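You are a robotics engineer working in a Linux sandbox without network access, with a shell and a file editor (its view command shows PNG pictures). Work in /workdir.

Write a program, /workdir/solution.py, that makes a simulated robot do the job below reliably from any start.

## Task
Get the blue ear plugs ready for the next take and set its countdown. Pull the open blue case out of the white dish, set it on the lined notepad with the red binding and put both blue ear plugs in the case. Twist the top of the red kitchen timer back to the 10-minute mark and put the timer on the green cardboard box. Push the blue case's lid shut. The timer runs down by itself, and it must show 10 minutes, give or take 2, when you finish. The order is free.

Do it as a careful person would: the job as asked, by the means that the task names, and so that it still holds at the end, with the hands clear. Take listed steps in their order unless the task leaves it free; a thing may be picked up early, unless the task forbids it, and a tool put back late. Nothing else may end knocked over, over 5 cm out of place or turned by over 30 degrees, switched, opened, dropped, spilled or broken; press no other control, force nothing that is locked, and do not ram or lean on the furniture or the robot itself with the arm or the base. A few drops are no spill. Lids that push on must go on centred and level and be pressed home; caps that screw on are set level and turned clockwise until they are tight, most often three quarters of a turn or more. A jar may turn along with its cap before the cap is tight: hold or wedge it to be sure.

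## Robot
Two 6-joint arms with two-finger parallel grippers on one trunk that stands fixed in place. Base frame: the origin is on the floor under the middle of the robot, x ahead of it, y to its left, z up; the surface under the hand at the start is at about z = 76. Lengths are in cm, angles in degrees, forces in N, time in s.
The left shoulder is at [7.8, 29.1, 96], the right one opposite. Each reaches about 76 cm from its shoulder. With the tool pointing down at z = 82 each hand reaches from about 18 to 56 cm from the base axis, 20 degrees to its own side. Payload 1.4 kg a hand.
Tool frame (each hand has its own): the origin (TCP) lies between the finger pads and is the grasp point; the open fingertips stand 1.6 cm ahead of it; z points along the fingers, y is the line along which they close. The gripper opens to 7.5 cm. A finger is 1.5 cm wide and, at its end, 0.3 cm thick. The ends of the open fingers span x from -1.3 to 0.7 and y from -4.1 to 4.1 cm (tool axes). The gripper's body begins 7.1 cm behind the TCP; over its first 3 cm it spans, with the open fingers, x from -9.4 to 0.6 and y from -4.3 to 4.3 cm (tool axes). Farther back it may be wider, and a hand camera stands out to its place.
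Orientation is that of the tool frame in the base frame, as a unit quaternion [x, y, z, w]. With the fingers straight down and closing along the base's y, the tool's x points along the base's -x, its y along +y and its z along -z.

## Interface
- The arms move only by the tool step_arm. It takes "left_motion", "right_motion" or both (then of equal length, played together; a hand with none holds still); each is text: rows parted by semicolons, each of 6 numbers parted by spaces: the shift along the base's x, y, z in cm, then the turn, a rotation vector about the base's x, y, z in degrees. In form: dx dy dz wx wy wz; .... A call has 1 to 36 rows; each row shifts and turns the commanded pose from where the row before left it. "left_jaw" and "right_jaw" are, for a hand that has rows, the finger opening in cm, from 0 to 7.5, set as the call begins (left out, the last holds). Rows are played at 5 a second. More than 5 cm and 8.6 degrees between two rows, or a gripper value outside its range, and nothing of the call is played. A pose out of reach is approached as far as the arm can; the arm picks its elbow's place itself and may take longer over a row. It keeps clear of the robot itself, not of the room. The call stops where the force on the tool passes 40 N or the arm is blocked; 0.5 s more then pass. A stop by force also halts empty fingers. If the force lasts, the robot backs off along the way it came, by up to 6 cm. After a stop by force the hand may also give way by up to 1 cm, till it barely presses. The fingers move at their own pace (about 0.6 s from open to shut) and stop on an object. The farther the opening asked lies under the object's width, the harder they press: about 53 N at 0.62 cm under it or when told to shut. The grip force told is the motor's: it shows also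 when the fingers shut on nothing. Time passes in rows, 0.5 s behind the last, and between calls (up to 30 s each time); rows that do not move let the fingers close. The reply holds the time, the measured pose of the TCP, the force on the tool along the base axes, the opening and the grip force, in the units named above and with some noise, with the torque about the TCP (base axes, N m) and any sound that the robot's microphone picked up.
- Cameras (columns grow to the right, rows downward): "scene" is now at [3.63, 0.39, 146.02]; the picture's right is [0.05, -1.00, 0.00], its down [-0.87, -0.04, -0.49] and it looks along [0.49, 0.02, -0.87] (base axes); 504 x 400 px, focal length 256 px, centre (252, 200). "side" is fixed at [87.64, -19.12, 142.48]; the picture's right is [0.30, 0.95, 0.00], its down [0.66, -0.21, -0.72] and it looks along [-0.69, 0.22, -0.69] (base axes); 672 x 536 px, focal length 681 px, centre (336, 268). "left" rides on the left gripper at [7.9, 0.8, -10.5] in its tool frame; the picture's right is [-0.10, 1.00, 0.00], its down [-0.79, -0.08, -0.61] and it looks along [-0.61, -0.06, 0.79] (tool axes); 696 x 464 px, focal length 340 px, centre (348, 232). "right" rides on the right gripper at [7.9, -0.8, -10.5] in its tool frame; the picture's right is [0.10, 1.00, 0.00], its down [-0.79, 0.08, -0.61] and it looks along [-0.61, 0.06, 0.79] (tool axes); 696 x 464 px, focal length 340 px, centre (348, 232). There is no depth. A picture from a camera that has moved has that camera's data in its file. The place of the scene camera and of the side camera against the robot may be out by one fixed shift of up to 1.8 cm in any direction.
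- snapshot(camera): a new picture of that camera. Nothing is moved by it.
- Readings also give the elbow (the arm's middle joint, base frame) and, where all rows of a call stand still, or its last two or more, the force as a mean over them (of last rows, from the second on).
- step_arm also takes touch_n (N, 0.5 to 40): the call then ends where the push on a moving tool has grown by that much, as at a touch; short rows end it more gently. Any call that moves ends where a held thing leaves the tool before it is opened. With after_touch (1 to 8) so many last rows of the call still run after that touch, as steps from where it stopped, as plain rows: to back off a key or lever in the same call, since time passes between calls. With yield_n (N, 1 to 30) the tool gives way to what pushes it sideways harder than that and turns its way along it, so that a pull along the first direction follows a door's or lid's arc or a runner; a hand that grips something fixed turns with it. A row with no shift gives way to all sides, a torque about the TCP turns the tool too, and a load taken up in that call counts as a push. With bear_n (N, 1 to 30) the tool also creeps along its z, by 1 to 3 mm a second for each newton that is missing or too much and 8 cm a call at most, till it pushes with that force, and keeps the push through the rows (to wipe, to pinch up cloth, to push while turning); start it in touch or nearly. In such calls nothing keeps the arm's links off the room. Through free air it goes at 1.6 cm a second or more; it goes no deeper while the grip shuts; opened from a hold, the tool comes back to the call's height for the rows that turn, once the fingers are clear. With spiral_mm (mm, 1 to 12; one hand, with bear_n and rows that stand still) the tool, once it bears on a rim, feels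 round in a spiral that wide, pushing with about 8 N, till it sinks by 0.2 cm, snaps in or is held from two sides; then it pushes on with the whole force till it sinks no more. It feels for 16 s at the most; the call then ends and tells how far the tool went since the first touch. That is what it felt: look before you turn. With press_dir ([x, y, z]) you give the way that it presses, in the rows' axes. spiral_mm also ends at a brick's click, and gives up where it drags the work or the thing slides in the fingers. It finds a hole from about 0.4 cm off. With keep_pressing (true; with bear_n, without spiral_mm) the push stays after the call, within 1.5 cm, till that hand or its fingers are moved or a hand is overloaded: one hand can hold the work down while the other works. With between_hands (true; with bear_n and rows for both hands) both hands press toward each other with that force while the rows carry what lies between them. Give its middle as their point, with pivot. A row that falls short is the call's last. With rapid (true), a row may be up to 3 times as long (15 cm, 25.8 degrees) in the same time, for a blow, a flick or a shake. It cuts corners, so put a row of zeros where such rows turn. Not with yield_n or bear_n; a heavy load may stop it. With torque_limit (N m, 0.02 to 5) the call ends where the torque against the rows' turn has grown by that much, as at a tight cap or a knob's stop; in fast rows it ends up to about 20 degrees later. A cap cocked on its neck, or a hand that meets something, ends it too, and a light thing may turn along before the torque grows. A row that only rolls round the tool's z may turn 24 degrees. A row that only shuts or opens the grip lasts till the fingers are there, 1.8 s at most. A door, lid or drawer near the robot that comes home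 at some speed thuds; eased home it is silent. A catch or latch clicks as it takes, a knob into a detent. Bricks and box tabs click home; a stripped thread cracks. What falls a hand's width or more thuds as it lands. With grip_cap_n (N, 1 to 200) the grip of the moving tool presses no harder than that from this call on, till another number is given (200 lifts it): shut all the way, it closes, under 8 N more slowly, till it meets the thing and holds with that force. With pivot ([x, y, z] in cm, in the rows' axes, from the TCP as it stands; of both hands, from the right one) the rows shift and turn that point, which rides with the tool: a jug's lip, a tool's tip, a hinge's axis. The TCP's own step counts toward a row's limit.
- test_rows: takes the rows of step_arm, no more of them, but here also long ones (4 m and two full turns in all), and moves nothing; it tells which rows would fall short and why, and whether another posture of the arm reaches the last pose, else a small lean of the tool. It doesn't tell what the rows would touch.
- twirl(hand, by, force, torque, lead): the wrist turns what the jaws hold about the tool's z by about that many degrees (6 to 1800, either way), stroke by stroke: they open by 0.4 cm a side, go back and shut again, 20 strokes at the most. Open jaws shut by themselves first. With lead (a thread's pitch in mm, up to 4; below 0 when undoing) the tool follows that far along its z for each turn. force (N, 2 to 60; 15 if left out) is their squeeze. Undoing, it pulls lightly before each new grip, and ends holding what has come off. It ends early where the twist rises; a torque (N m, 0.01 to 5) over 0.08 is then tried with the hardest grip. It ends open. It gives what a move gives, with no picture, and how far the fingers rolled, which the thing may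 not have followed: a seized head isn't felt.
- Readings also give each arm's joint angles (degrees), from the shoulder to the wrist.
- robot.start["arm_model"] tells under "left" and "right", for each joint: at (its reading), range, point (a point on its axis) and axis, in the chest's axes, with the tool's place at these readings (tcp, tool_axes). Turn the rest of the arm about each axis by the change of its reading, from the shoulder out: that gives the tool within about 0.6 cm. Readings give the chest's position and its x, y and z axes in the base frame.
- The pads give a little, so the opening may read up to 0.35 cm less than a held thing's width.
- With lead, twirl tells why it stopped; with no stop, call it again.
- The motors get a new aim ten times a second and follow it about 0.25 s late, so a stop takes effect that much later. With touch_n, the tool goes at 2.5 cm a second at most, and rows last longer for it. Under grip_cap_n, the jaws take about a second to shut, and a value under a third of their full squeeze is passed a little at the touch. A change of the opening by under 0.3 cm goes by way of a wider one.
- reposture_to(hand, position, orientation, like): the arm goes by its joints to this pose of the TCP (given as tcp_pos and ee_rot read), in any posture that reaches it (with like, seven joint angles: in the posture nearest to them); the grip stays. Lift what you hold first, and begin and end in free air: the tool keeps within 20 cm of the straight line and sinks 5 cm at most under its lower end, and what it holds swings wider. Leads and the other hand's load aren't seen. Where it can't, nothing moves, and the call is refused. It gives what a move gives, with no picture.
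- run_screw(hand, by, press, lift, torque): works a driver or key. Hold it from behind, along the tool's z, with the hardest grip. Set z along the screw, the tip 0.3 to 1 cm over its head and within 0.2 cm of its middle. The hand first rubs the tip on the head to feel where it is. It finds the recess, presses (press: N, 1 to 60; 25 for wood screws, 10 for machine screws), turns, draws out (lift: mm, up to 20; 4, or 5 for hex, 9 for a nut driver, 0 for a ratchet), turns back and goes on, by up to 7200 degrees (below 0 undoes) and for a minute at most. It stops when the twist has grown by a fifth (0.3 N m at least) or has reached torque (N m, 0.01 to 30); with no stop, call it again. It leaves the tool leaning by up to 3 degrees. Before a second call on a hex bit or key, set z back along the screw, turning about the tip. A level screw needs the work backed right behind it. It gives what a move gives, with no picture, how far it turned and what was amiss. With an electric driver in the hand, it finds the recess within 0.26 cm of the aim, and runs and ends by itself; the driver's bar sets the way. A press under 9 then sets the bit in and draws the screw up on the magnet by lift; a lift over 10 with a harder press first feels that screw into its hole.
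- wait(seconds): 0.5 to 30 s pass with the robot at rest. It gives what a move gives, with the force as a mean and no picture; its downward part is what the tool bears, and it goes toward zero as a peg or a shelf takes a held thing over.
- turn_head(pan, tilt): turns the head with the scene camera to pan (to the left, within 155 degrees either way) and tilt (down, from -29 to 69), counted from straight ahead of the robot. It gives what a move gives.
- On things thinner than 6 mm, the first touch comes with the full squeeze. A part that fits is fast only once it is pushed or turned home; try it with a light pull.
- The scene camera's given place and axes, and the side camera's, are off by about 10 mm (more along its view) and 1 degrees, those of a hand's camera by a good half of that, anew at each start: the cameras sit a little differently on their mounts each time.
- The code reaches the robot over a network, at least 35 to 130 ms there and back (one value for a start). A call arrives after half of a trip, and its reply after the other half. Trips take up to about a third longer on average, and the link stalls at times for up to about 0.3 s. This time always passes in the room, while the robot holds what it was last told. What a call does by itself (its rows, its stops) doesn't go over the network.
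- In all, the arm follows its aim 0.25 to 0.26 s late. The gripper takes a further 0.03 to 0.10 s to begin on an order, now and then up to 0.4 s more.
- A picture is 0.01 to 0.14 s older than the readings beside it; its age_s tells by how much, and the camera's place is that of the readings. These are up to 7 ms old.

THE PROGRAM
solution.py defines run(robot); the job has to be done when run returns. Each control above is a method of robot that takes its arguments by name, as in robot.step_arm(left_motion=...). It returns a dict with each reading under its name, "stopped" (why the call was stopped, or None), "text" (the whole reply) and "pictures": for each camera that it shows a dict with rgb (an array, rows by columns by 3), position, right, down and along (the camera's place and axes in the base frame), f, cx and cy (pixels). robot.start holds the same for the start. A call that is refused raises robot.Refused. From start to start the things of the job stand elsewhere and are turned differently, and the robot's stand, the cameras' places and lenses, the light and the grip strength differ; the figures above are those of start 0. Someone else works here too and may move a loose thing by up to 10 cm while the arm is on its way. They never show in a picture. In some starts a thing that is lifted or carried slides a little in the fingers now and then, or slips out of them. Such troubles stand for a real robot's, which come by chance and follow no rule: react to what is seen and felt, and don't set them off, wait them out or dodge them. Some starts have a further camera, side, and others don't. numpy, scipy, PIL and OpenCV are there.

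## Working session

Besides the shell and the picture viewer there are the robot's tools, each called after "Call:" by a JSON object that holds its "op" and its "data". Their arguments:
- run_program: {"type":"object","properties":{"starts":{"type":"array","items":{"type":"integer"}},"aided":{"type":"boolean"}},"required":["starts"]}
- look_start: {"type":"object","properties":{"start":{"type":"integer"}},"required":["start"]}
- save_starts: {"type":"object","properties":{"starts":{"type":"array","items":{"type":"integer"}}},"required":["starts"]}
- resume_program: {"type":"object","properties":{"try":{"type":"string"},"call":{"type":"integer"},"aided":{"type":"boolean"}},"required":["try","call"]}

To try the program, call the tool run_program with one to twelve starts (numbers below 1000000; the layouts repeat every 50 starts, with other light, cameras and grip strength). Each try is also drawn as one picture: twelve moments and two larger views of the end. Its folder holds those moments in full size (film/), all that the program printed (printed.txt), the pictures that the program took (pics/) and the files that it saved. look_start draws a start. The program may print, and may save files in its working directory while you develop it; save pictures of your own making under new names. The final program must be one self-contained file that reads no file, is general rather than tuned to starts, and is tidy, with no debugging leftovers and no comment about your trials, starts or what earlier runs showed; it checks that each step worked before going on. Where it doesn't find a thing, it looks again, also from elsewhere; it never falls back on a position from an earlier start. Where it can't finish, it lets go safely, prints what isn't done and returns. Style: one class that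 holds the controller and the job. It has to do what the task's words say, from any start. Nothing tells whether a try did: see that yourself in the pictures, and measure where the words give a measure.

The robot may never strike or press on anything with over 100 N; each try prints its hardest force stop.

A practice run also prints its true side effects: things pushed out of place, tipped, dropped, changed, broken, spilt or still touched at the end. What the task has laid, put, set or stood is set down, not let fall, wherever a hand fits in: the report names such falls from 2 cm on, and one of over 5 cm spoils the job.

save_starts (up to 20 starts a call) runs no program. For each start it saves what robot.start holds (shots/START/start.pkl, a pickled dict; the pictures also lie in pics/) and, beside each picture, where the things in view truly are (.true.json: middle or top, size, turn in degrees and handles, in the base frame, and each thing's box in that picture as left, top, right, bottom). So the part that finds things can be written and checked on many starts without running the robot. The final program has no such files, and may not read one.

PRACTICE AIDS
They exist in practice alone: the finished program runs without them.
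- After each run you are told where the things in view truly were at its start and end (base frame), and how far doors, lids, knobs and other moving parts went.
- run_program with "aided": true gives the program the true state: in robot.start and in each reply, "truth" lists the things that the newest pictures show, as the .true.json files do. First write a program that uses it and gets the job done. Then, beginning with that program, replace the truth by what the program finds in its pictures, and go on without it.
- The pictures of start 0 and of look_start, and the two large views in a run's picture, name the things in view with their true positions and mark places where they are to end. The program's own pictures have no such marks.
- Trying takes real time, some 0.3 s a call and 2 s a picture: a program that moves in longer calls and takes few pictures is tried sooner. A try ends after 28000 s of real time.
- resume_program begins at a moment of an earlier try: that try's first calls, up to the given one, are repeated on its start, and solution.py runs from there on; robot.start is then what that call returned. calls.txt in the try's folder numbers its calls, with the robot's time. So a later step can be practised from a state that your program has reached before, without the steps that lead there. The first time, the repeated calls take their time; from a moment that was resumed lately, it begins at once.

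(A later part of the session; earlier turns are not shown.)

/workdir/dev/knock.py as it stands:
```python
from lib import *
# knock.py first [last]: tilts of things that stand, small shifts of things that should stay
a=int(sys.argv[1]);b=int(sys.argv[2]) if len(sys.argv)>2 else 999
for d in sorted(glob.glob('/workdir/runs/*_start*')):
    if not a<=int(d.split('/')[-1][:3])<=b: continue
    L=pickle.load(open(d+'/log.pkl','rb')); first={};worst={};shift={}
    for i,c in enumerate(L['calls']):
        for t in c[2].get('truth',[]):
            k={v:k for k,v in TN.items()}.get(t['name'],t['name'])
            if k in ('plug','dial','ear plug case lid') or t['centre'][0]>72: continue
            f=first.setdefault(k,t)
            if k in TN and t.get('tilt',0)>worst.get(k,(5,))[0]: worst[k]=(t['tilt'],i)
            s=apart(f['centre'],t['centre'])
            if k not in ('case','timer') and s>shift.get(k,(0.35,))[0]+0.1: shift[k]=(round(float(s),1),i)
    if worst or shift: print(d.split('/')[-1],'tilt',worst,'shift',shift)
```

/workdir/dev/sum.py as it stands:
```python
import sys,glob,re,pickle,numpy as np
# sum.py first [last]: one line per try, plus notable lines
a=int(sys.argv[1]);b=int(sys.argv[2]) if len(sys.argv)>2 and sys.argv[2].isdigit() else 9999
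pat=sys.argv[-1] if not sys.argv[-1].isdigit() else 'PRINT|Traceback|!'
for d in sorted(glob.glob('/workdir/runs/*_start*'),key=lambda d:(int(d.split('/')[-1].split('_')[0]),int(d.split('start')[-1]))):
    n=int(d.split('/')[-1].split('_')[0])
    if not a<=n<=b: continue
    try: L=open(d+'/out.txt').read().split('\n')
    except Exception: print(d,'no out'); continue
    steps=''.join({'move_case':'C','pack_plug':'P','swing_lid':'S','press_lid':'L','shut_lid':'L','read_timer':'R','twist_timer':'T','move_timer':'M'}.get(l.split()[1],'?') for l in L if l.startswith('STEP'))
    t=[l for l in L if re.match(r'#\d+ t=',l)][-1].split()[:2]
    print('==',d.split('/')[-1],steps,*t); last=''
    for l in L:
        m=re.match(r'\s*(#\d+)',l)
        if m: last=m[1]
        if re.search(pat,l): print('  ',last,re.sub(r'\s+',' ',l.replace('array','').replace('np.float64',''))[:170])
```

Call:
{"op": "run_program", "data": {"starts": [76,75,13,29,20,126,25,139], "aided": true}}

```text
start 76: the program ran to its end; ended at 183 s after 161 calls; force stops 0; side effects: none; picture: runs/024_start76/film.png
truly, at the start (base frame, cm): ear plug case middle [50.0, 14.0, 77.6], turned -90.0 degrees; test log pad middle [24.3, 16.8, 76.3], turned -99.0 degrees; two-flange ear plug middle [22.4, 6.5, 76.6], turned 81.0 degrees; two-flange ear plug middle [25.5, -2.0, 76.6], turned -28.0 degrees; dial middle [36.0, -10.0, 80.8], turned to 104.2 degrees (shut 0.0, open 355.0); kitchen timer middle [36.0, -10.0, 77.7], turned -90.0 degrees; large ear plug box middle [57.1, -6.2, 77.3], turned -74.0 degrees; ear plug case lid middle [46.7, 14.0, 80.1], turned to 120.0 degrees (shut 0.0, open 170.0); drying dish middle [50.0, 14.0, 77.2], turned -90.0 degrees;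 table tripod middle [50.1, -37.8, 94.2], turned -90.0 degrees; pocket camera middle [50.0, -40.1, 109.4], turned -112.0 degrees
truly, at the end (base frame, cm): ear plug case middle [26.7, 17.3, 77.5], turned -136.0 degrees; test log pad middle [24.3, 16.8, 76.3], turned -99.0 degrees; two-flange ear plug middle [27.1, 17.5, 77.4], turned 126.0 degrees; two-flange ear plug middle [26.1, 17.0, 77.4], turned -54.0 degrees; dial middle [57.1, -6.2, 83.4], turned to 59.4 degrees (shut 0.0, open 355.0); kitchen timer middle [57.1, -6.2, 80.3], turned -90.0 degrees; large ear plug box middle [57.1, -6.2, 77.3], turned -74.0 degrees; ear plug case lid middle [26.7, 17.3, 78.7], turned to -0.0 degrees (shut 0.0, open 170.0); mobile phone middle [45.3, -45.5, 108.4], turned -112.0 degrees; table tripod middle [50.1, -37.8, 94.2], turned -90.0 degrees; pocket camera middle [50.0, -40.1, 109.4], turned -112.0 degrees; camera head middle [50.3, -39.6, 114.6], turned to -0.0 degrees (shut -45.0, open 45.0); camera swivel arm middle [50.6, -38.5, 114.3], turned to -0.0 degrees (shut -90.0, open 90.0); demonstration ear block middle [46.5, 68.4, 78.1], turned -90.0 degrees; camera cable middle [61.4, -33.1, 89.2]; laptop lid middle [70.4, -44.8, 96.6], turned to 113.5 degrees (shut 0.0, open 135.0)
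truly, parts that move: dial turns from 0 (shut) to 355 (open) degrees: 104.2 at the start, 59.4 to 104.2 on the way, 59.4 at the end; ear plug case lid turns from 0 (shut) to 170 (open) degrees: 120 at the start, -0 to 120.1 on the way, -0 at the end; camera swivel arm turns from -90 (shut) to 90 (open) degrees: -0 at the start, -0 to -0 on the way, -0 at the end; camera head turns from -45 (shut) to 45 (open) degrees: -0 at the start, -0 to -0 on the way, -0 at the end; right mouse button slides from 0 (shut) to 1 (open) mm: -0 at the start, -0 to -0 on the way, -0 at the end; laptop lid turns from 0 (shut) to 135 (open) degrees: 113.5 at the start, 113.5 to 113.5 on the way, 113.5 at the end; ear plug case lid turns from 0 (shut) to 170 (open) degrees: 120 at the start, 120 to 120 on the way, 120 at the end; ear plug case lid turns from 0 (shut) to 170 (open) degrees: 26 at the start, 26 to 26 on the way, 26 at the end
Done; the timer shows 10.0 minutes.

start 75: the program ran to its end; ended at 188 s after 151 calls; force stops 0; side effects: none; picture: runs/024_start75/film.png
truly, at the start (base frame, cm): ear plug case middle [50.0, 9.0, 77.6], turned -90.0 degrees; test log pad middle [35.1, 4.5, 76.3], turned -7.0 degrees; two-flange ear plug middle [21.8, 7.4, 76.6], turned -17.0 degrees; two-flange ear plug middle [25.5, 4.2, 76.6], turned 6.0 degrees; dial middle [36.0, -15.0, 80.8], turned to 104.2 degrees (shut 0.0, open 355.0); kitchen timer middle [36.0, -15.0, 77.7], turned -90.0 degrees; large ear plug box middle [56.2, -10.2, 77.3], turned 95.0 degrees; ear plug case lid middle [46.7, 9.0, 80.1], turned to 120.0 degrees (shut 0.0, open 170.0); drying dish middle [50.0, 9.0, 77.2], turned -90.0 degrees; table tripod middle [50.1, -42.8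, 94.2], turned -90.0 degrees; pocket camera middle [50.0, -45.1, 109.4], turned -112.0 degrees; right mouse button middle [64.8, -25.4, 78.5], slid to -0.0 (shut 0.0, open 0.1); camera cable middle [61.4, -38.1, 89.2]; camera swivel arm middle [50.6, -43.5, 114.3], turned to -0.0 degrees (shut -90.0, open 90.0); camera head middle [50.3, -44.6, 114.6], turned to -0.0 degrees (shut -45.0, open 45.0); laptop power plug middle [66.3, -31.8, 83.8], turned -154.0 degrees
truly, at the end (base frame, cm): ear plug case middle [34.7, 4.5, 77.5], turned -132.0 degrees; test log pad middle [35.1, 4.5, 76.3], turned -7.0 degrees; two-flange ear plug middle [34.3, 3.7, 77.4], turned -31.0 degrees; two-flange ear plug middle [35.1, 4.5, 77.4], turned 129.0 degrees; dial middle [55.9, -10.3, 83.4], turned to 58.8 degrees (shut 0.0, open 355.0); kitchen timer middle [55.9, -10.3, 80.3], turned -107.0 degrees; large ear plug box middle [56.2, -10.2, 77.3], turned 95.0 degrees; ear plug case lid middle [34.7, 4.4, 78.7], turned to -0.0 degrees (shut 0.0, open 170.0); mobile phone middle [45.3, -50.5, 108.4], turned -112.0 degrees; table tripod middle [50.1, -42.8, 94.2], turned -90.0 degrees; pocket camera middle [50.0, -45.1, 109.4], turned -112.0 degrees; camera head middle [50.3, -44.6, 114.6], turned to -0.0 degrees (shut -45.0, open 45.0); camera swivel arm middle [50.6, -43.5, 114.3], turned to -0.0 degrees (shut -90.0, open 90.0); demonstration ear block middle [46.5, 63.4, 78.1], turned -90.0 degrees; camera cable middle [61.4, -38.1, 89.2]; laptop lid middle [70.3, -49.8, 96.6], turned to 113.5 degrees (shut 0.0, open 135.0)
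truly, parts that move: dial turns from 0 (shut) to 355 (open) degrees: 104.2 at the start, 58.8 to 104.2 on the way, 58.8 at the end; ear plug case lid turns from 0 (shut) to 170 (open) degrees: 120 at the start, -0 to 120.7 on the way, -0 at the end; right mouse button slides from 0 (shut) to 1 (open) mm: -0 at the start, -0 to -0 on the way, -0 at the end; camera swivel arm turns from -90 (shut) to 90 (open) degrees: -0 at the start, -0 to -0 on the way, -0 at the end; camera head turns from -45 (shut) to 45 (open) degrees: -0 at the start, -0 to -0 on the way, -0 at the end; mouse wheel turns from 0 (shut) to 360 (open) degrees: -0 at the start, -0 to -0 on the way, -0 at the end; laptop lid turns from 0 (shut) to 135 (open) degrees: 113.5 at the start, 113.5 to 113.5 on the way, 113.5 at the end; ear plug case lid turns from 0 (shut) to 170 (open) degrees: 120 at the start, 120 to 120 on the way, 120 at the end
Setback: the timer is no longer where it was
Done; the timer shows 9.8 minutes.

start 13: the program ran to its end; ended at 201 s after 157 calls; force stops 0; side effects: none; picture: runs/024_start13/film.png
truly, at the start (base frame, cm): ear plug case middle [60.0, 14.0, 77.6], turned -90.0 degrees; test log pad middle [42.3, 3.7, 76.3], turned 2.0 degrees; two-flange ear plug middle [42.2, 19.6, 76.6], turned 62.0 degrees; two-flange ear plug middle [36.4, 15.0, 76.6], turned -96.0 degrees; dial middle [46.0, -10.0, 80.8], turned to 104.2 degrees (shut 0.0, open 355.0); kitchen timer middle [46.0, -10.0, 77.7], turned -90.0 degrees; large ear plug box middle [65.3, -14.6, 77.3], turned -34.0 degrees; ear plug case lid middle [56.7, 14.0, 80.1], turned to 120.0 degrees (shut 0.0, open 170.0); drying dish middle [60.0, 14.0, 77.2], turned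 -90.0 degrees; table tripod middle [60.1, -37.7, 94.2], turned -90.0 degrees; pocket camera middle [60.0, -40.1, 109.4], turned -112.0 degrees; mobile phone middle [55.3, -45.4, 108.4], turned -112.0 degrees; camera swivel arm middle [60.6, -38.5, 114.3], turned to -0.0 degrees (shut -90.0, open 90.0); camera head middle [60.3, -39.5, 114.6], turned to -0.0 degrees (shut -45.0, open 45.0)
truly, at the end (base frame, cm): ear plug case middle [40.3, 6.2, 77.5], turned -130.0 degrees; test log pad middle [42.3, 3.7, 76.3], turned 2.0 degrees; two-flange ear plug middle [41.0, 6.6, 77.4], turned -42.0 degrees; two-flange ear plug middle [40.2, 6.1, 77.4], turned 141.0 degrees; dial middle [65.6, -14.9, 83.4], turned to 59.9 degrees (shut 0.0, open 355.0); kitchen timer middle [65.6, -14.9, 80.3], turned -90.0 degrees; large ear plug box middle [65.3, -14.6, 77.3], turned -34.0 degrees; ear plug case lid middle [40.4, 6.2, 78.7], turned to -0.0 degrees (shut 0.0, open 170.0); mobile phone middle [55.3, -45.4, 108.4], turned -112.0 degrees; table tripod middle [60.1, -37.7, 94.2], turned -90.0 degrees; pocket camera middle [60.0, -40.1, 109.4], turned -112.0 degrees; camera head middle [60.3, -39.5, 114.6], turned to -0.0 degrees (shut -45.0, open 45.0); camera swivel arm middle [60.6, -38.5, 114.3], turned to -0.0 degrees (shut -90.0, open 90.0); demonstration ear block middle [56.5, 68.4, 78.1], turned -90.0 degrees
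truly, parts that move: dial turns from 0 (shut) to 355 (open) degrees: 104.2 at the start, 59.9 to 104.2 on the way, 59.9 at the end; ear plug case lid turns from 0 (shut) to 170 (open) degrees: 120 at the start, -0 to 122.1 on the way, -0 at the end; camera swivel arm turns from -90 (shut) to 90 (open) degrees: -0 at the start, -0 to -0 on the way, -0 at the end; camera head turns from -45 (shut) to 45 (open) degrees: -0 at the start, -0 to -0 on the way, -0 at the end; right mouse button slides from 0 (shut) to 1 (open) mm: -0 at the start, -0 to -0 on the way, -0 at the end; ear plug case lid turns from 0 (shut) to 170 (open) degrees: 120 at the start, 120 to 120 on the way, 120 at the end; ear plug case lid turns from 0 (shut) to 170 (open) degrees: 26 at the start, 26 to 26 on the way, 26 at the end; ear plug case lid turns from 0 (shut) to 170 (open) degrees: 120 at the start, 120 to 120 on the way, 120 at the end
Done; the timer shows 10.0 minutes.

start 29: the program ran to its end; ended at 213 s after 174 calls; force stops 0; side effects: none; picture: runs/024_start29/film.png
truly, at the start (base frame, cm): ear plug case middle [60.0, 4.0, 77.6], turned -90.0 degrees; test log pad middle [46.0, 4.0, 76.3], turned 0.0 degrees; two-flange ear plug middle [36.8, 10.4, 76.6], turned -74.0 degrees; two-flange ear plug middle [40.2, -6.1, 76.6], turned -62.0 degrees; dial middle [46.0, -20.0, 80.8], turned to 104.2 degrees (shut 0.0, open 355.0); kitchen timer middle [46.0, -20.0, 77.7], turned -90.0 degrees; large ear plug box middle [52.9, -32.3, 77.3], turned 60.0 degrees; ear plug case lid middle [56.7, 4.0, 80.1], turned to 120.0 degrees (shut 0.0, open 170.0); drying dish middle [60.0, 4.0, 77.2], turned -90.0 degrees
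truly, at the end (base frame, cm): ear plug case middle [43.9, 7.1, 77.5], turned -128.0 degrees; test log pad middle [46.0, 4.0, 76.3], turned 0.0 degrees; two-flange ear plug middle [43.6, 6.4, 77.4], turned -29.0 degrees; two-flange ear plug middle [44.2, 7.5, 77.4], turned -43.0 degrees; dial middle [52.9, -32.5, 83.4], turned to 60.0 degrees (shut 0.0, open 355.0); kitchen timer middle [52.9, -32.5, 80.3], turned -100.0 degrees; large ear plug box middle [52.9, -32.3, 77.3], turned 60.0 degrees; ear plug case lid middle [43.9, 7.0, 78.7], turned to -0.0 degrees (shut 0.0, open 170.0); mobile phone middle [55.3, -55.5, 108.4], turned -112.0 degrees; table tripod middle [60.1, -47.8, 94.2], turned -90.0 degrees; pocket camera middle [60.0, -50.1, 109.4], turned -112.0 degrees; camera head middle [60.3, -49.6, 114.6], turned to -0.0 degrees (shut -45.0, open 45.0); camera swivel arm middle [60.6, -48.5, 114.3], turned to -0.0 degrees (shut -90.0, open 90.0); demonstration ear block middle [56.5, 58.4, 78.1], turned -90.0 degrees
truly, parts that move: dial turns from 0 (shut) to 355 (open) degrees: 104.2 at the start, 60 to 104.2 on the way, 60 at the end; ear plug case lid turns from 0 (shut) to 170 (open) degrees: 120 at the start, -0 to 120.3 on the way, -0 at the end; camera swivel arm turns from -90 (shut) to 90 (open) degrees: -0 at the start, -0 to -0 on the way, -0 at the end; camera head turns from -45 (shut) to 45 (open) degrees: -0 at the start, -0 to -0 on the way, -0 at the end; ear plug case lid turns from 0 (shut) to 170 (open) degrees: 120 at the start, 120 to 120 on the way, 120 at the end; ear plug case lid turns from 0 (shut) to 170 (open) degrees: 26 at the start, 26 to 26 on the way, 26 at the end; right mouse button slides from 0 (shut) to 1 (open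) mm: -0 at the start, -0 to -0 on the way, -0 at the end; ear plug case lid turns from 0 (shut) to 170 (open) degrees: 120 at the start, 120 to 120 on the way, 120 at the end
Done; the timer shows 10.1 minutes.

start 20: the program ran to its end; ended at 193 s after 160 calls; force stops 0; side effects: none; picture: runs/024_start20/film.png
truly, at the start (base frame, cm): ear plug case middle [55.0, 9.0, 77.6], turned -90.0 degrees; test log pad middle [39.3, 3.0, 76.3], turned 148.0 degrees; two-flange ear plug middle [40.7, 20.6, 76.6], turned 164.0 degrees; two-flange ear plug middle [21.1, 7.2, 76.6], turned -141.0 degrees; dial middle [41.0, -15.0, 80.8], turned to 104.2 degrees (shut 0.0, open 355.0); kitchen timer middle [41.0, -15.0, 77.7], turned -90.0 degrees; large ear plug box middle [61.5, -23.0, 77.3], turned -178.0 degrees; ear plug case lid middle [51.7, 9.0, 80.1], turned to 120.0 degrees (shut 0.0, open 170.0); drying dish middle [55.0, 9.0, 77.2], turned -90.0 degrees; table tripod middle [55.1, -42.8, 94.2], turned -90.0 degrees; mobile phone middle [50.3, -50.5, 108.4], turned -112.0 degrees; camera cable middle [66.4, -38.1, 89.2]; right mouse button middle [69.8, -25.4, 78.5], slid to -0.0 (shut 0.0, open 0.1)
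truly, at the end (base frame, cm): ear plug case middle [39.2, 3.2, 77.5], turned -122.0 degrees; test log pad middle [39.3, 3.0, 76.3], turned 148.0 degrees; two-flange ear plug middle [39.4, 3.7, 77.4], turned 131.0 degrees; two-flange ear plug middle [38.6, 2.7, 77.4], turned 131.0 degrees; dial middle [61.3, -23.1, 83.4], turned to 58.9 degrees (shut 0.0, open 355.0); kitchen timer middle [61.3, -23.1, 80.3], turned -90.0 degrees; large ear plug box middle [61.6, -23.0, 77.3], turned -179.0 degrees; ear plug case lid middle [39.3, 3.2, 78.7], turned to -0.0 degrees (shut 0.0, open 170.0); mobile phone middle [50.3, -50.5, 108.4], turned -112.0 degrees; table tripod middle [55.1, -42.8, 94.2], turned -90.0 degrees; pocket camera middle [55.0, -45.1, 109.4], turned -112.0 degrees; camera head middle [55.3, -44.6, 114.6], turned to -0.0 degrees (shut -45.0, open 45.0); camera swivel arm middle [55.6, -43.5, 114.3], turned to -0.0 degrees (shut -90.0, open 90.0); demonstration ear block middle [51.5, 63.4, 78.1], turned -90.0 degrees; camera cable middle [66.4, -38.1, 89.2]
truly, parts that move: dial turns from 0 (shut) to 355 (open) degrees: 104.2 at the start, 58.9 to 104.2 on the way, 58.9 at the end; ear plug case lid turns from 0 (shut) to 170 (open) degrees: 120 at the start, -0 to 120.9 on the way, -0 at the end; right mouse button slides from 0 (shut) to 1 (open) mm: -0 at the start, -0 to -0 on the way, -0 at the end; mouse wheel turns from 0 (shut) to 360 (open) degrees: -0 at the start, -0 to -0 on the way, -0 at the end; left mouse button slides from 0 (shut) to 1 (open) mm: -0 at the start, -0 to -0 on the way, -0 at the end; camera head turns from -45 (shut) to 45 (open) degrees: -0 at the start, -0 to -0 on the way, -0 at the end; camera swivel arm turns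 from -90 (shut) to 90 (open) degrees: -0 at the start, -0 to -0 on the way, -0 at the end; ear plug case lid turns from 0 (shut) to 170 (open) degrees: 120 at the start, 120 to 120 on the way, 120 at the end
Done; the timer shows 9.9 minutes.

start 126: the program ran to its end; ended at 229 s after 177 calls; force stops 0; side effects: none; picture: runs/024_start126/film.png
truly, at the start (base frame, cm): ear plug case middle [50.0, 14.0, 77.6], turned -90.0 degrees; test log pad middle [24.3, 16.8, 76.3], turned -99.0 degrees; two-flange ear plug middle [22.4, 6.5, 76.6], turned 81.0 degrees; two-flange ear plug middle [25.5, -2.0, 76.6], turned -28.0 degrees; dial middle [36.0, -10.0, 80.8], turned to 104.2 degrees (shut 0.0, open 355.0); kitchen timer middle [36.0, -10.0, 77.7], turned -90.0 degrees; large ear plug box middle [57.1, -6.2, 77.3], turned -74.0 degrees; ear plug case lid middle [46.7, 14.0, 80.1], turned to 120.0 degrees (shut 0.0, open 170.0); drying dish middle [50.0, 14.0, 77.2], turned -90.0 degrees; table tripod middle [50.1, -37.7, 94.2], turned -90.0 degrees
truly, at the end (base frame, cm): ear plug case middle [26.6, 15.8, 77.5], turned -138.0 degrees; test log pad middle [24.3, 16.8, 76.3], turned -99.0 degrees; two-flange ear plug middle [26.6, 16.2, 77.4], turned -25.0 degrees; two-flange ear plug middle [26.6, 15.2, 77.4], turned -23.0 degrees; dial middle [57.1, -6.2, 83.4], turned to 58.1 degrees (shut 0.0, open 355.0); kitchen timer middle [57.1, -6.2, 80.3], turned -112.0 degrees; large ear plug box middle [57.1, -6.2, 77.3], turned -74.0 degrees; ear plug case lid middle [26.6, 15.8, 78.7], turned to -0.0 degrees (shut 0.0, open 170.0); mobile phone middle [45.3, -45.4, 108.4], turned -112.0 degrees; table tripod middle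 [50.1, -37.7, 94.2], turned -90.0 degrees; pocket camera middle [50.0, -40.1, 109.4], turned -112.0 degrees; camera head middle [50.3, -39.5, 114.6], turned to -0.0 degrees (shut -45.0, open 45.0); camera swivel arm middle [50.6, -38.5, 114.3], turned to -0.0 degrees (shut -90.0, open 90.0); demonstration ear block middle [46.5, 68.4, 78.1], turned -90.0 degrees; camera cable middle [61.4, -33.1, 89.2]; laptop lid middle [70.4, -44.8, 96.6], turned to 113.5 degrees (shut 0.0, open 135.0)
truly, parts that move: dial turns from 0 (shut) to 355 (open) degrees: 104.2 at the start, 58.1 to 104.2 on the way, 58.1 at the end; ear plug case lid turns from 0 (shut) to 170 (open) degrees: 120 at the start, -0 to 120.1 on the way, -0 at the end; right mouse button slides from 0 (shut) to 1 (open) mm: -0 at the start, -0 to -0 on the way, -0 at the end; mouse wheel turns from 0 (shut) to 360 (open) degrees: -0 at the start, -0 to -0 on the way, -0 at the end; left mouse button slides from 0 (shut) to 1 (open) mm: -0 at the start, -0 to -0 on the way, -0 at the end; laptop lid turns from 0 (shut) to 135 (open) degrees: 113.5 at the start, 113.5 to 113.5 on the way, 113.5 at the end; camera head turns from -45 (shut) to 45 (open) degrees: -0 at the start, -0 to -0 on the way, -0 at the end; camera swivel arm turns from -90 (shut) to 90 (open) degrees: -0 at the start, -0 to -0 on the way, -0 at the end
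Setback: the timer is no longer where it was
Done; the timer shows 10.0 minutes.

start 25: the program ran to its end; ended at 200 s after 154 calls; force stops 0; side effects: none; picture: runs/024_start25/film.png
truly, at the start (base frame, cm): ear plug case middle [50.0, 9.0, 77.6], turned -90.0 degrees; test log pad middle [35.1, 4.5, 76.3], turned -7.0 degrees; two-flange ear plug middle [21.8, 7.4, 76.6], turned -17.0 degrees; two-flange ear plug middle [25.5, 4.2, 76.6], turned 6.0 degrees; dial middle [36.0, -15.0, 80.8], turned to 104.2 degrees (shut 0.0, open 355.0); kitchen timer middle [36.0, -15.0, 77.7], turned -90.0 degrees; large ear plug box middle [56.2, -10.2, 77.3], turned 95.0 degrees; ear plug case lid middle [46.7, 9.0, 80.1], turned to 120.0 degrees (shut 0.0, open 170.0); drying dish middle [50.0, 9.0, 77.2], turned -90.0 degrees; table tripod middle [50.1, -42.8, 94.2], turned -90.0 degrees
truly, at the end (base frame, cm): ear plug case middle [35.6, 4.3, 77.5], turned -125.0 degrees; test log pad middle [35.1, 4.5, 76.3], turned -7.0 degrees; two-flange ear plug middle [35.3, 3.8, 77.4], turned -30.0 degrees; two-flange ear plug middle [36.1, 4.5, 77.4], turned 140.0 degrees; dial middle [55.7, -10.3, 83.4], turned to 59.0 degrees (shut 0.0, open 355.0); kitchen timer middle [55.7, -10.3, 80.3], turned -80.0 degrees; large ear plug box middle [56.2, -10.2, 77.3], turned 95.0 degrees; ear plug case lid middle [35.7, 4.3, 78.7], turned to -0.0 degrees (shut 0.0, open 170.0); mobile phone middle [45.3, -50.5, 108.4], turned -112.0 degrees; table tripod middle [50.1, -42.8, 94.2], turned -90.0 degrees; pocket camera middle [50.0, -45.1, 109.4], turned -112.0 degrees; camera head middle [50.3, -44.6, 114.6], turned to -0.0 degrees (shut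 -45.0, open 45.0); camera swivel arm middle [50.6, -43.5, 114.3], turned to -0.0 degrees (shut -90.0, open 90.0); demonstration ear block middle [46.5, 63.4, 78.1], turned -90.0 degrees; camera cable middle [61.4, -38.1, 89.2]; laptop lid middle [70.3, -49.8, 96.6], turned to 113.5 degrees (shut 0.0, open 135.0)
truly, parts that move: dial turns from 0 (shut) to 355 (open) degrees: 104.2 at the start, 59 to 104.2 on the way, 59 at the end; ear plug case lid turns from 0 (shut) to 170 (open) degrees: 120 at the start, -0 to 120.1 on the way, -0 at the end; right mouse button slides from 0 (shut) to 1 (open) mm: -0 at the start, -0 to -0 on the way, -0 at the end; mouse wheel turns from 0 (shut) to 360 (open) degrees: -0 at the start, -0 to -0 on the way, -0 at the end; left mouse button slides from 0 (shut) to 1 (open) mm: -0 at the start, -0 to -0 on the way, -0 at the end; laptop lid turns from 0 (shut) to 135 (open) degrees: 113.5 at the start, 113.5 to 113.5 on the way, 113.5 at the end; camera head turns from -45 (shut) to 45 (open) degrees: -0 at the start, -0 to -0 on the way, -0 at the end; camera swivel arm turns from -90 (shut) to 90 (open) degrees: -0 at the start, -0 to -0 on the way, -0 at the end
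Done; the timer shows 9.9 minutes.

start 139: the program ran to its end; ended at 211 s after 166 calls; force stops 0; side effects: none; picture: runs/024_start139/film.png
truly, at the start (base frame, cm): ear plug case middle [55.0, 9.0, 77.6], turned -90.0 degrees; test log pad middle [38.3, 3.7, 76.3], turned -171.0 degrees; two-flange ear plug middle [25.6, 4.1, 76.6], turned -131.0 degrees; two-flange ear plug middle [20.1, 5.9, 76.6], turned -17.0 degrees; dial middle [41.0, -15.0, 80.8], turned to 104.2 degrees (shut 0.0, open 355.0); kitchen timer middle [41.0, -15.0, 77.7], turned -90.0 degrees; large ear plug box middle [57.1, -11.5, 77.3], turned 141.0 degrees; ear plug case lid middle [51.7, 9.0, 80.1], turned to 120.0 degrees (shut 0.0, open 170.0); drying dish middle [55.0, 9.0, 77.2], turned -90.0 degrees; table tripod middle [55.1, -42.8, 94.2], turned -90.0 degrees; pocket camera middle [55.0, -45.1, 109.4], turned -112.0 degrees; camera swivel arm middle [55.6, -43.5, 114.3], turned to -0.0 degrees (shut -90.0, open 90.0); camera head middle [55.3, -44.6, 114.6], turned to -0.0 degrees (shut -45.0, open 45.0); camera cable middle [66.4, -38.1, 89.2]; mobile phone middle [50.3, -50.5, 108.4], turned -112.0 degrees; right mouse button middle [69.8, -25.4, 78.5], slid to -0.0 (shut 0.0, open 0.1)
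truly, at the end (base frame, cm): ear plug case middle [38.9, 3.5, 77.5], turned -124.0 degrees; test log pad middle [38.3, 3.7, 76.3], turned -171.0 degrees; two-flange ear plug middle [39.1, 3.7, 77.4], turned 144.0 degrees; two-flange ear plug middle [38.3, 2.9, 77.4], turned -41.0 degrees; dial middle [57.3, -11.6, 83.4], turned to 57.1 degrees (shut 0.0, open 355.0); kitchen timer middle [57.3, -11.6, 80.3], turned -110.0 degrees; large ear plug box middle [57.5, -11.5, 77.3], turned 143.0 degrees; ear plug case lid middle [38.9, 3.5, 78.7], turned to -0.0 degrees (shut 0.0, open 170.0); mobile phone middle [50.3, -50.5, 108.4], turned -112.0 degrees; table tripod middle [55.1, -42.8, 94.2], turned -90.0 degrees; pocket camera middle [55.0, -45.1, 109.4], turned -112.0 degrees; camera head middle [55.3, -44.6, 114.6], turned to -0.0 degrees (shut -45.0, open 45.0); camera swivel arm middle [55.6, -43.5, 114.3], turned to -0.0 degrees (shut -90.0, open 90.0); demonstration ear block middle [51.5, 63.4, 78.1], turned -90.0 degrees; camera cable middle [66.4, -38.1, 89.2]
truly, parts that move: dial turns from 0 (shut) to 355 (open) degrees: 104.2 at the start, 57.1 to 104.2 on the way, 57.1 at the end; ear plug case lid turns from 0 (shut) to 170 (open) degrees: 120 at the start, -0 to 120.3 on the way, -0 at the end; camera swivel arm turns from -90 (shut) to 90 (open) degrees: -0 at the start, -0 to -0 on the way, -0 at the end; camera head turns from -45 (shut) to 45 (open) degrees: -0 at the start, -0 to -0 on the way, -0 at the end; right mouse button slides from 0 (shut) to 1 (open) mm: -0 at the start, -0 to -0 on the way, -0 at the end; ear plug case lid turns from 0 (shut) to 170 (open) degrees: 120 at the start, 120 to 120 on the way, 120 at the end; ear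 plug case lid turns from 0 (shut) to 170 (open) degrees: 26 at the start, 26 to 26 on the way, 26 at the end; ear plug case lid turns from 0 (shut) to 170 (open) degrees: 120 at the start, 120 to 120 on the way, 120 at the end
Setback: the right hand did not get there: stopped in row 9 (right hand): the held thing left the tool; the commanded pose is now the measured one
Done; the timer shows 9.6 minutes.
```

```bash
cd /workdir; ls; cd dev; python3 knock.py 24; cd ..; python3 dev/sum.py 24 'Setback'; wc -l src/*
```

```text
__pycache__
dev
pics
runs
shots
solution.py
src
src_016
src_020
src_old
start0
024_start29 tilt {'case': (8, 105)} shift {}
== 024_start13 CPPLLLRTM #156 t=200.6
== 024_start20 CPPLLLRTM #159 t=193.2
== 024_start25 CPPLLLRTM #153 t=199.9
== 024_start29 CPPLLLLRTM #173 t=212.9
== 024_start75 CPPLLRRTM #150 t=187.9
   #103 PRINT Setback: the timer is no longer where it was
== 024_start76 CPPLLLLRTM #160 t=183.3
== 024_start126 CPPLLLLRTTM #176 t=228.9
   #136 PRINT Setback: the timer is no longer where it was
== 024_start139 CPPLLLRTMM #165 t=211.3
   #135 PRINT Setback: the right hand did not get there: stopped in row 9 (right hand): the held thing left the tool; the commanded pose is now the measured one
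  181 src/a_geo.py
  373 src/b_vis.py
  313 src/c_ctl.py
  572 src/d_job.py
   97 src/z_dev.py
 1536 total
```

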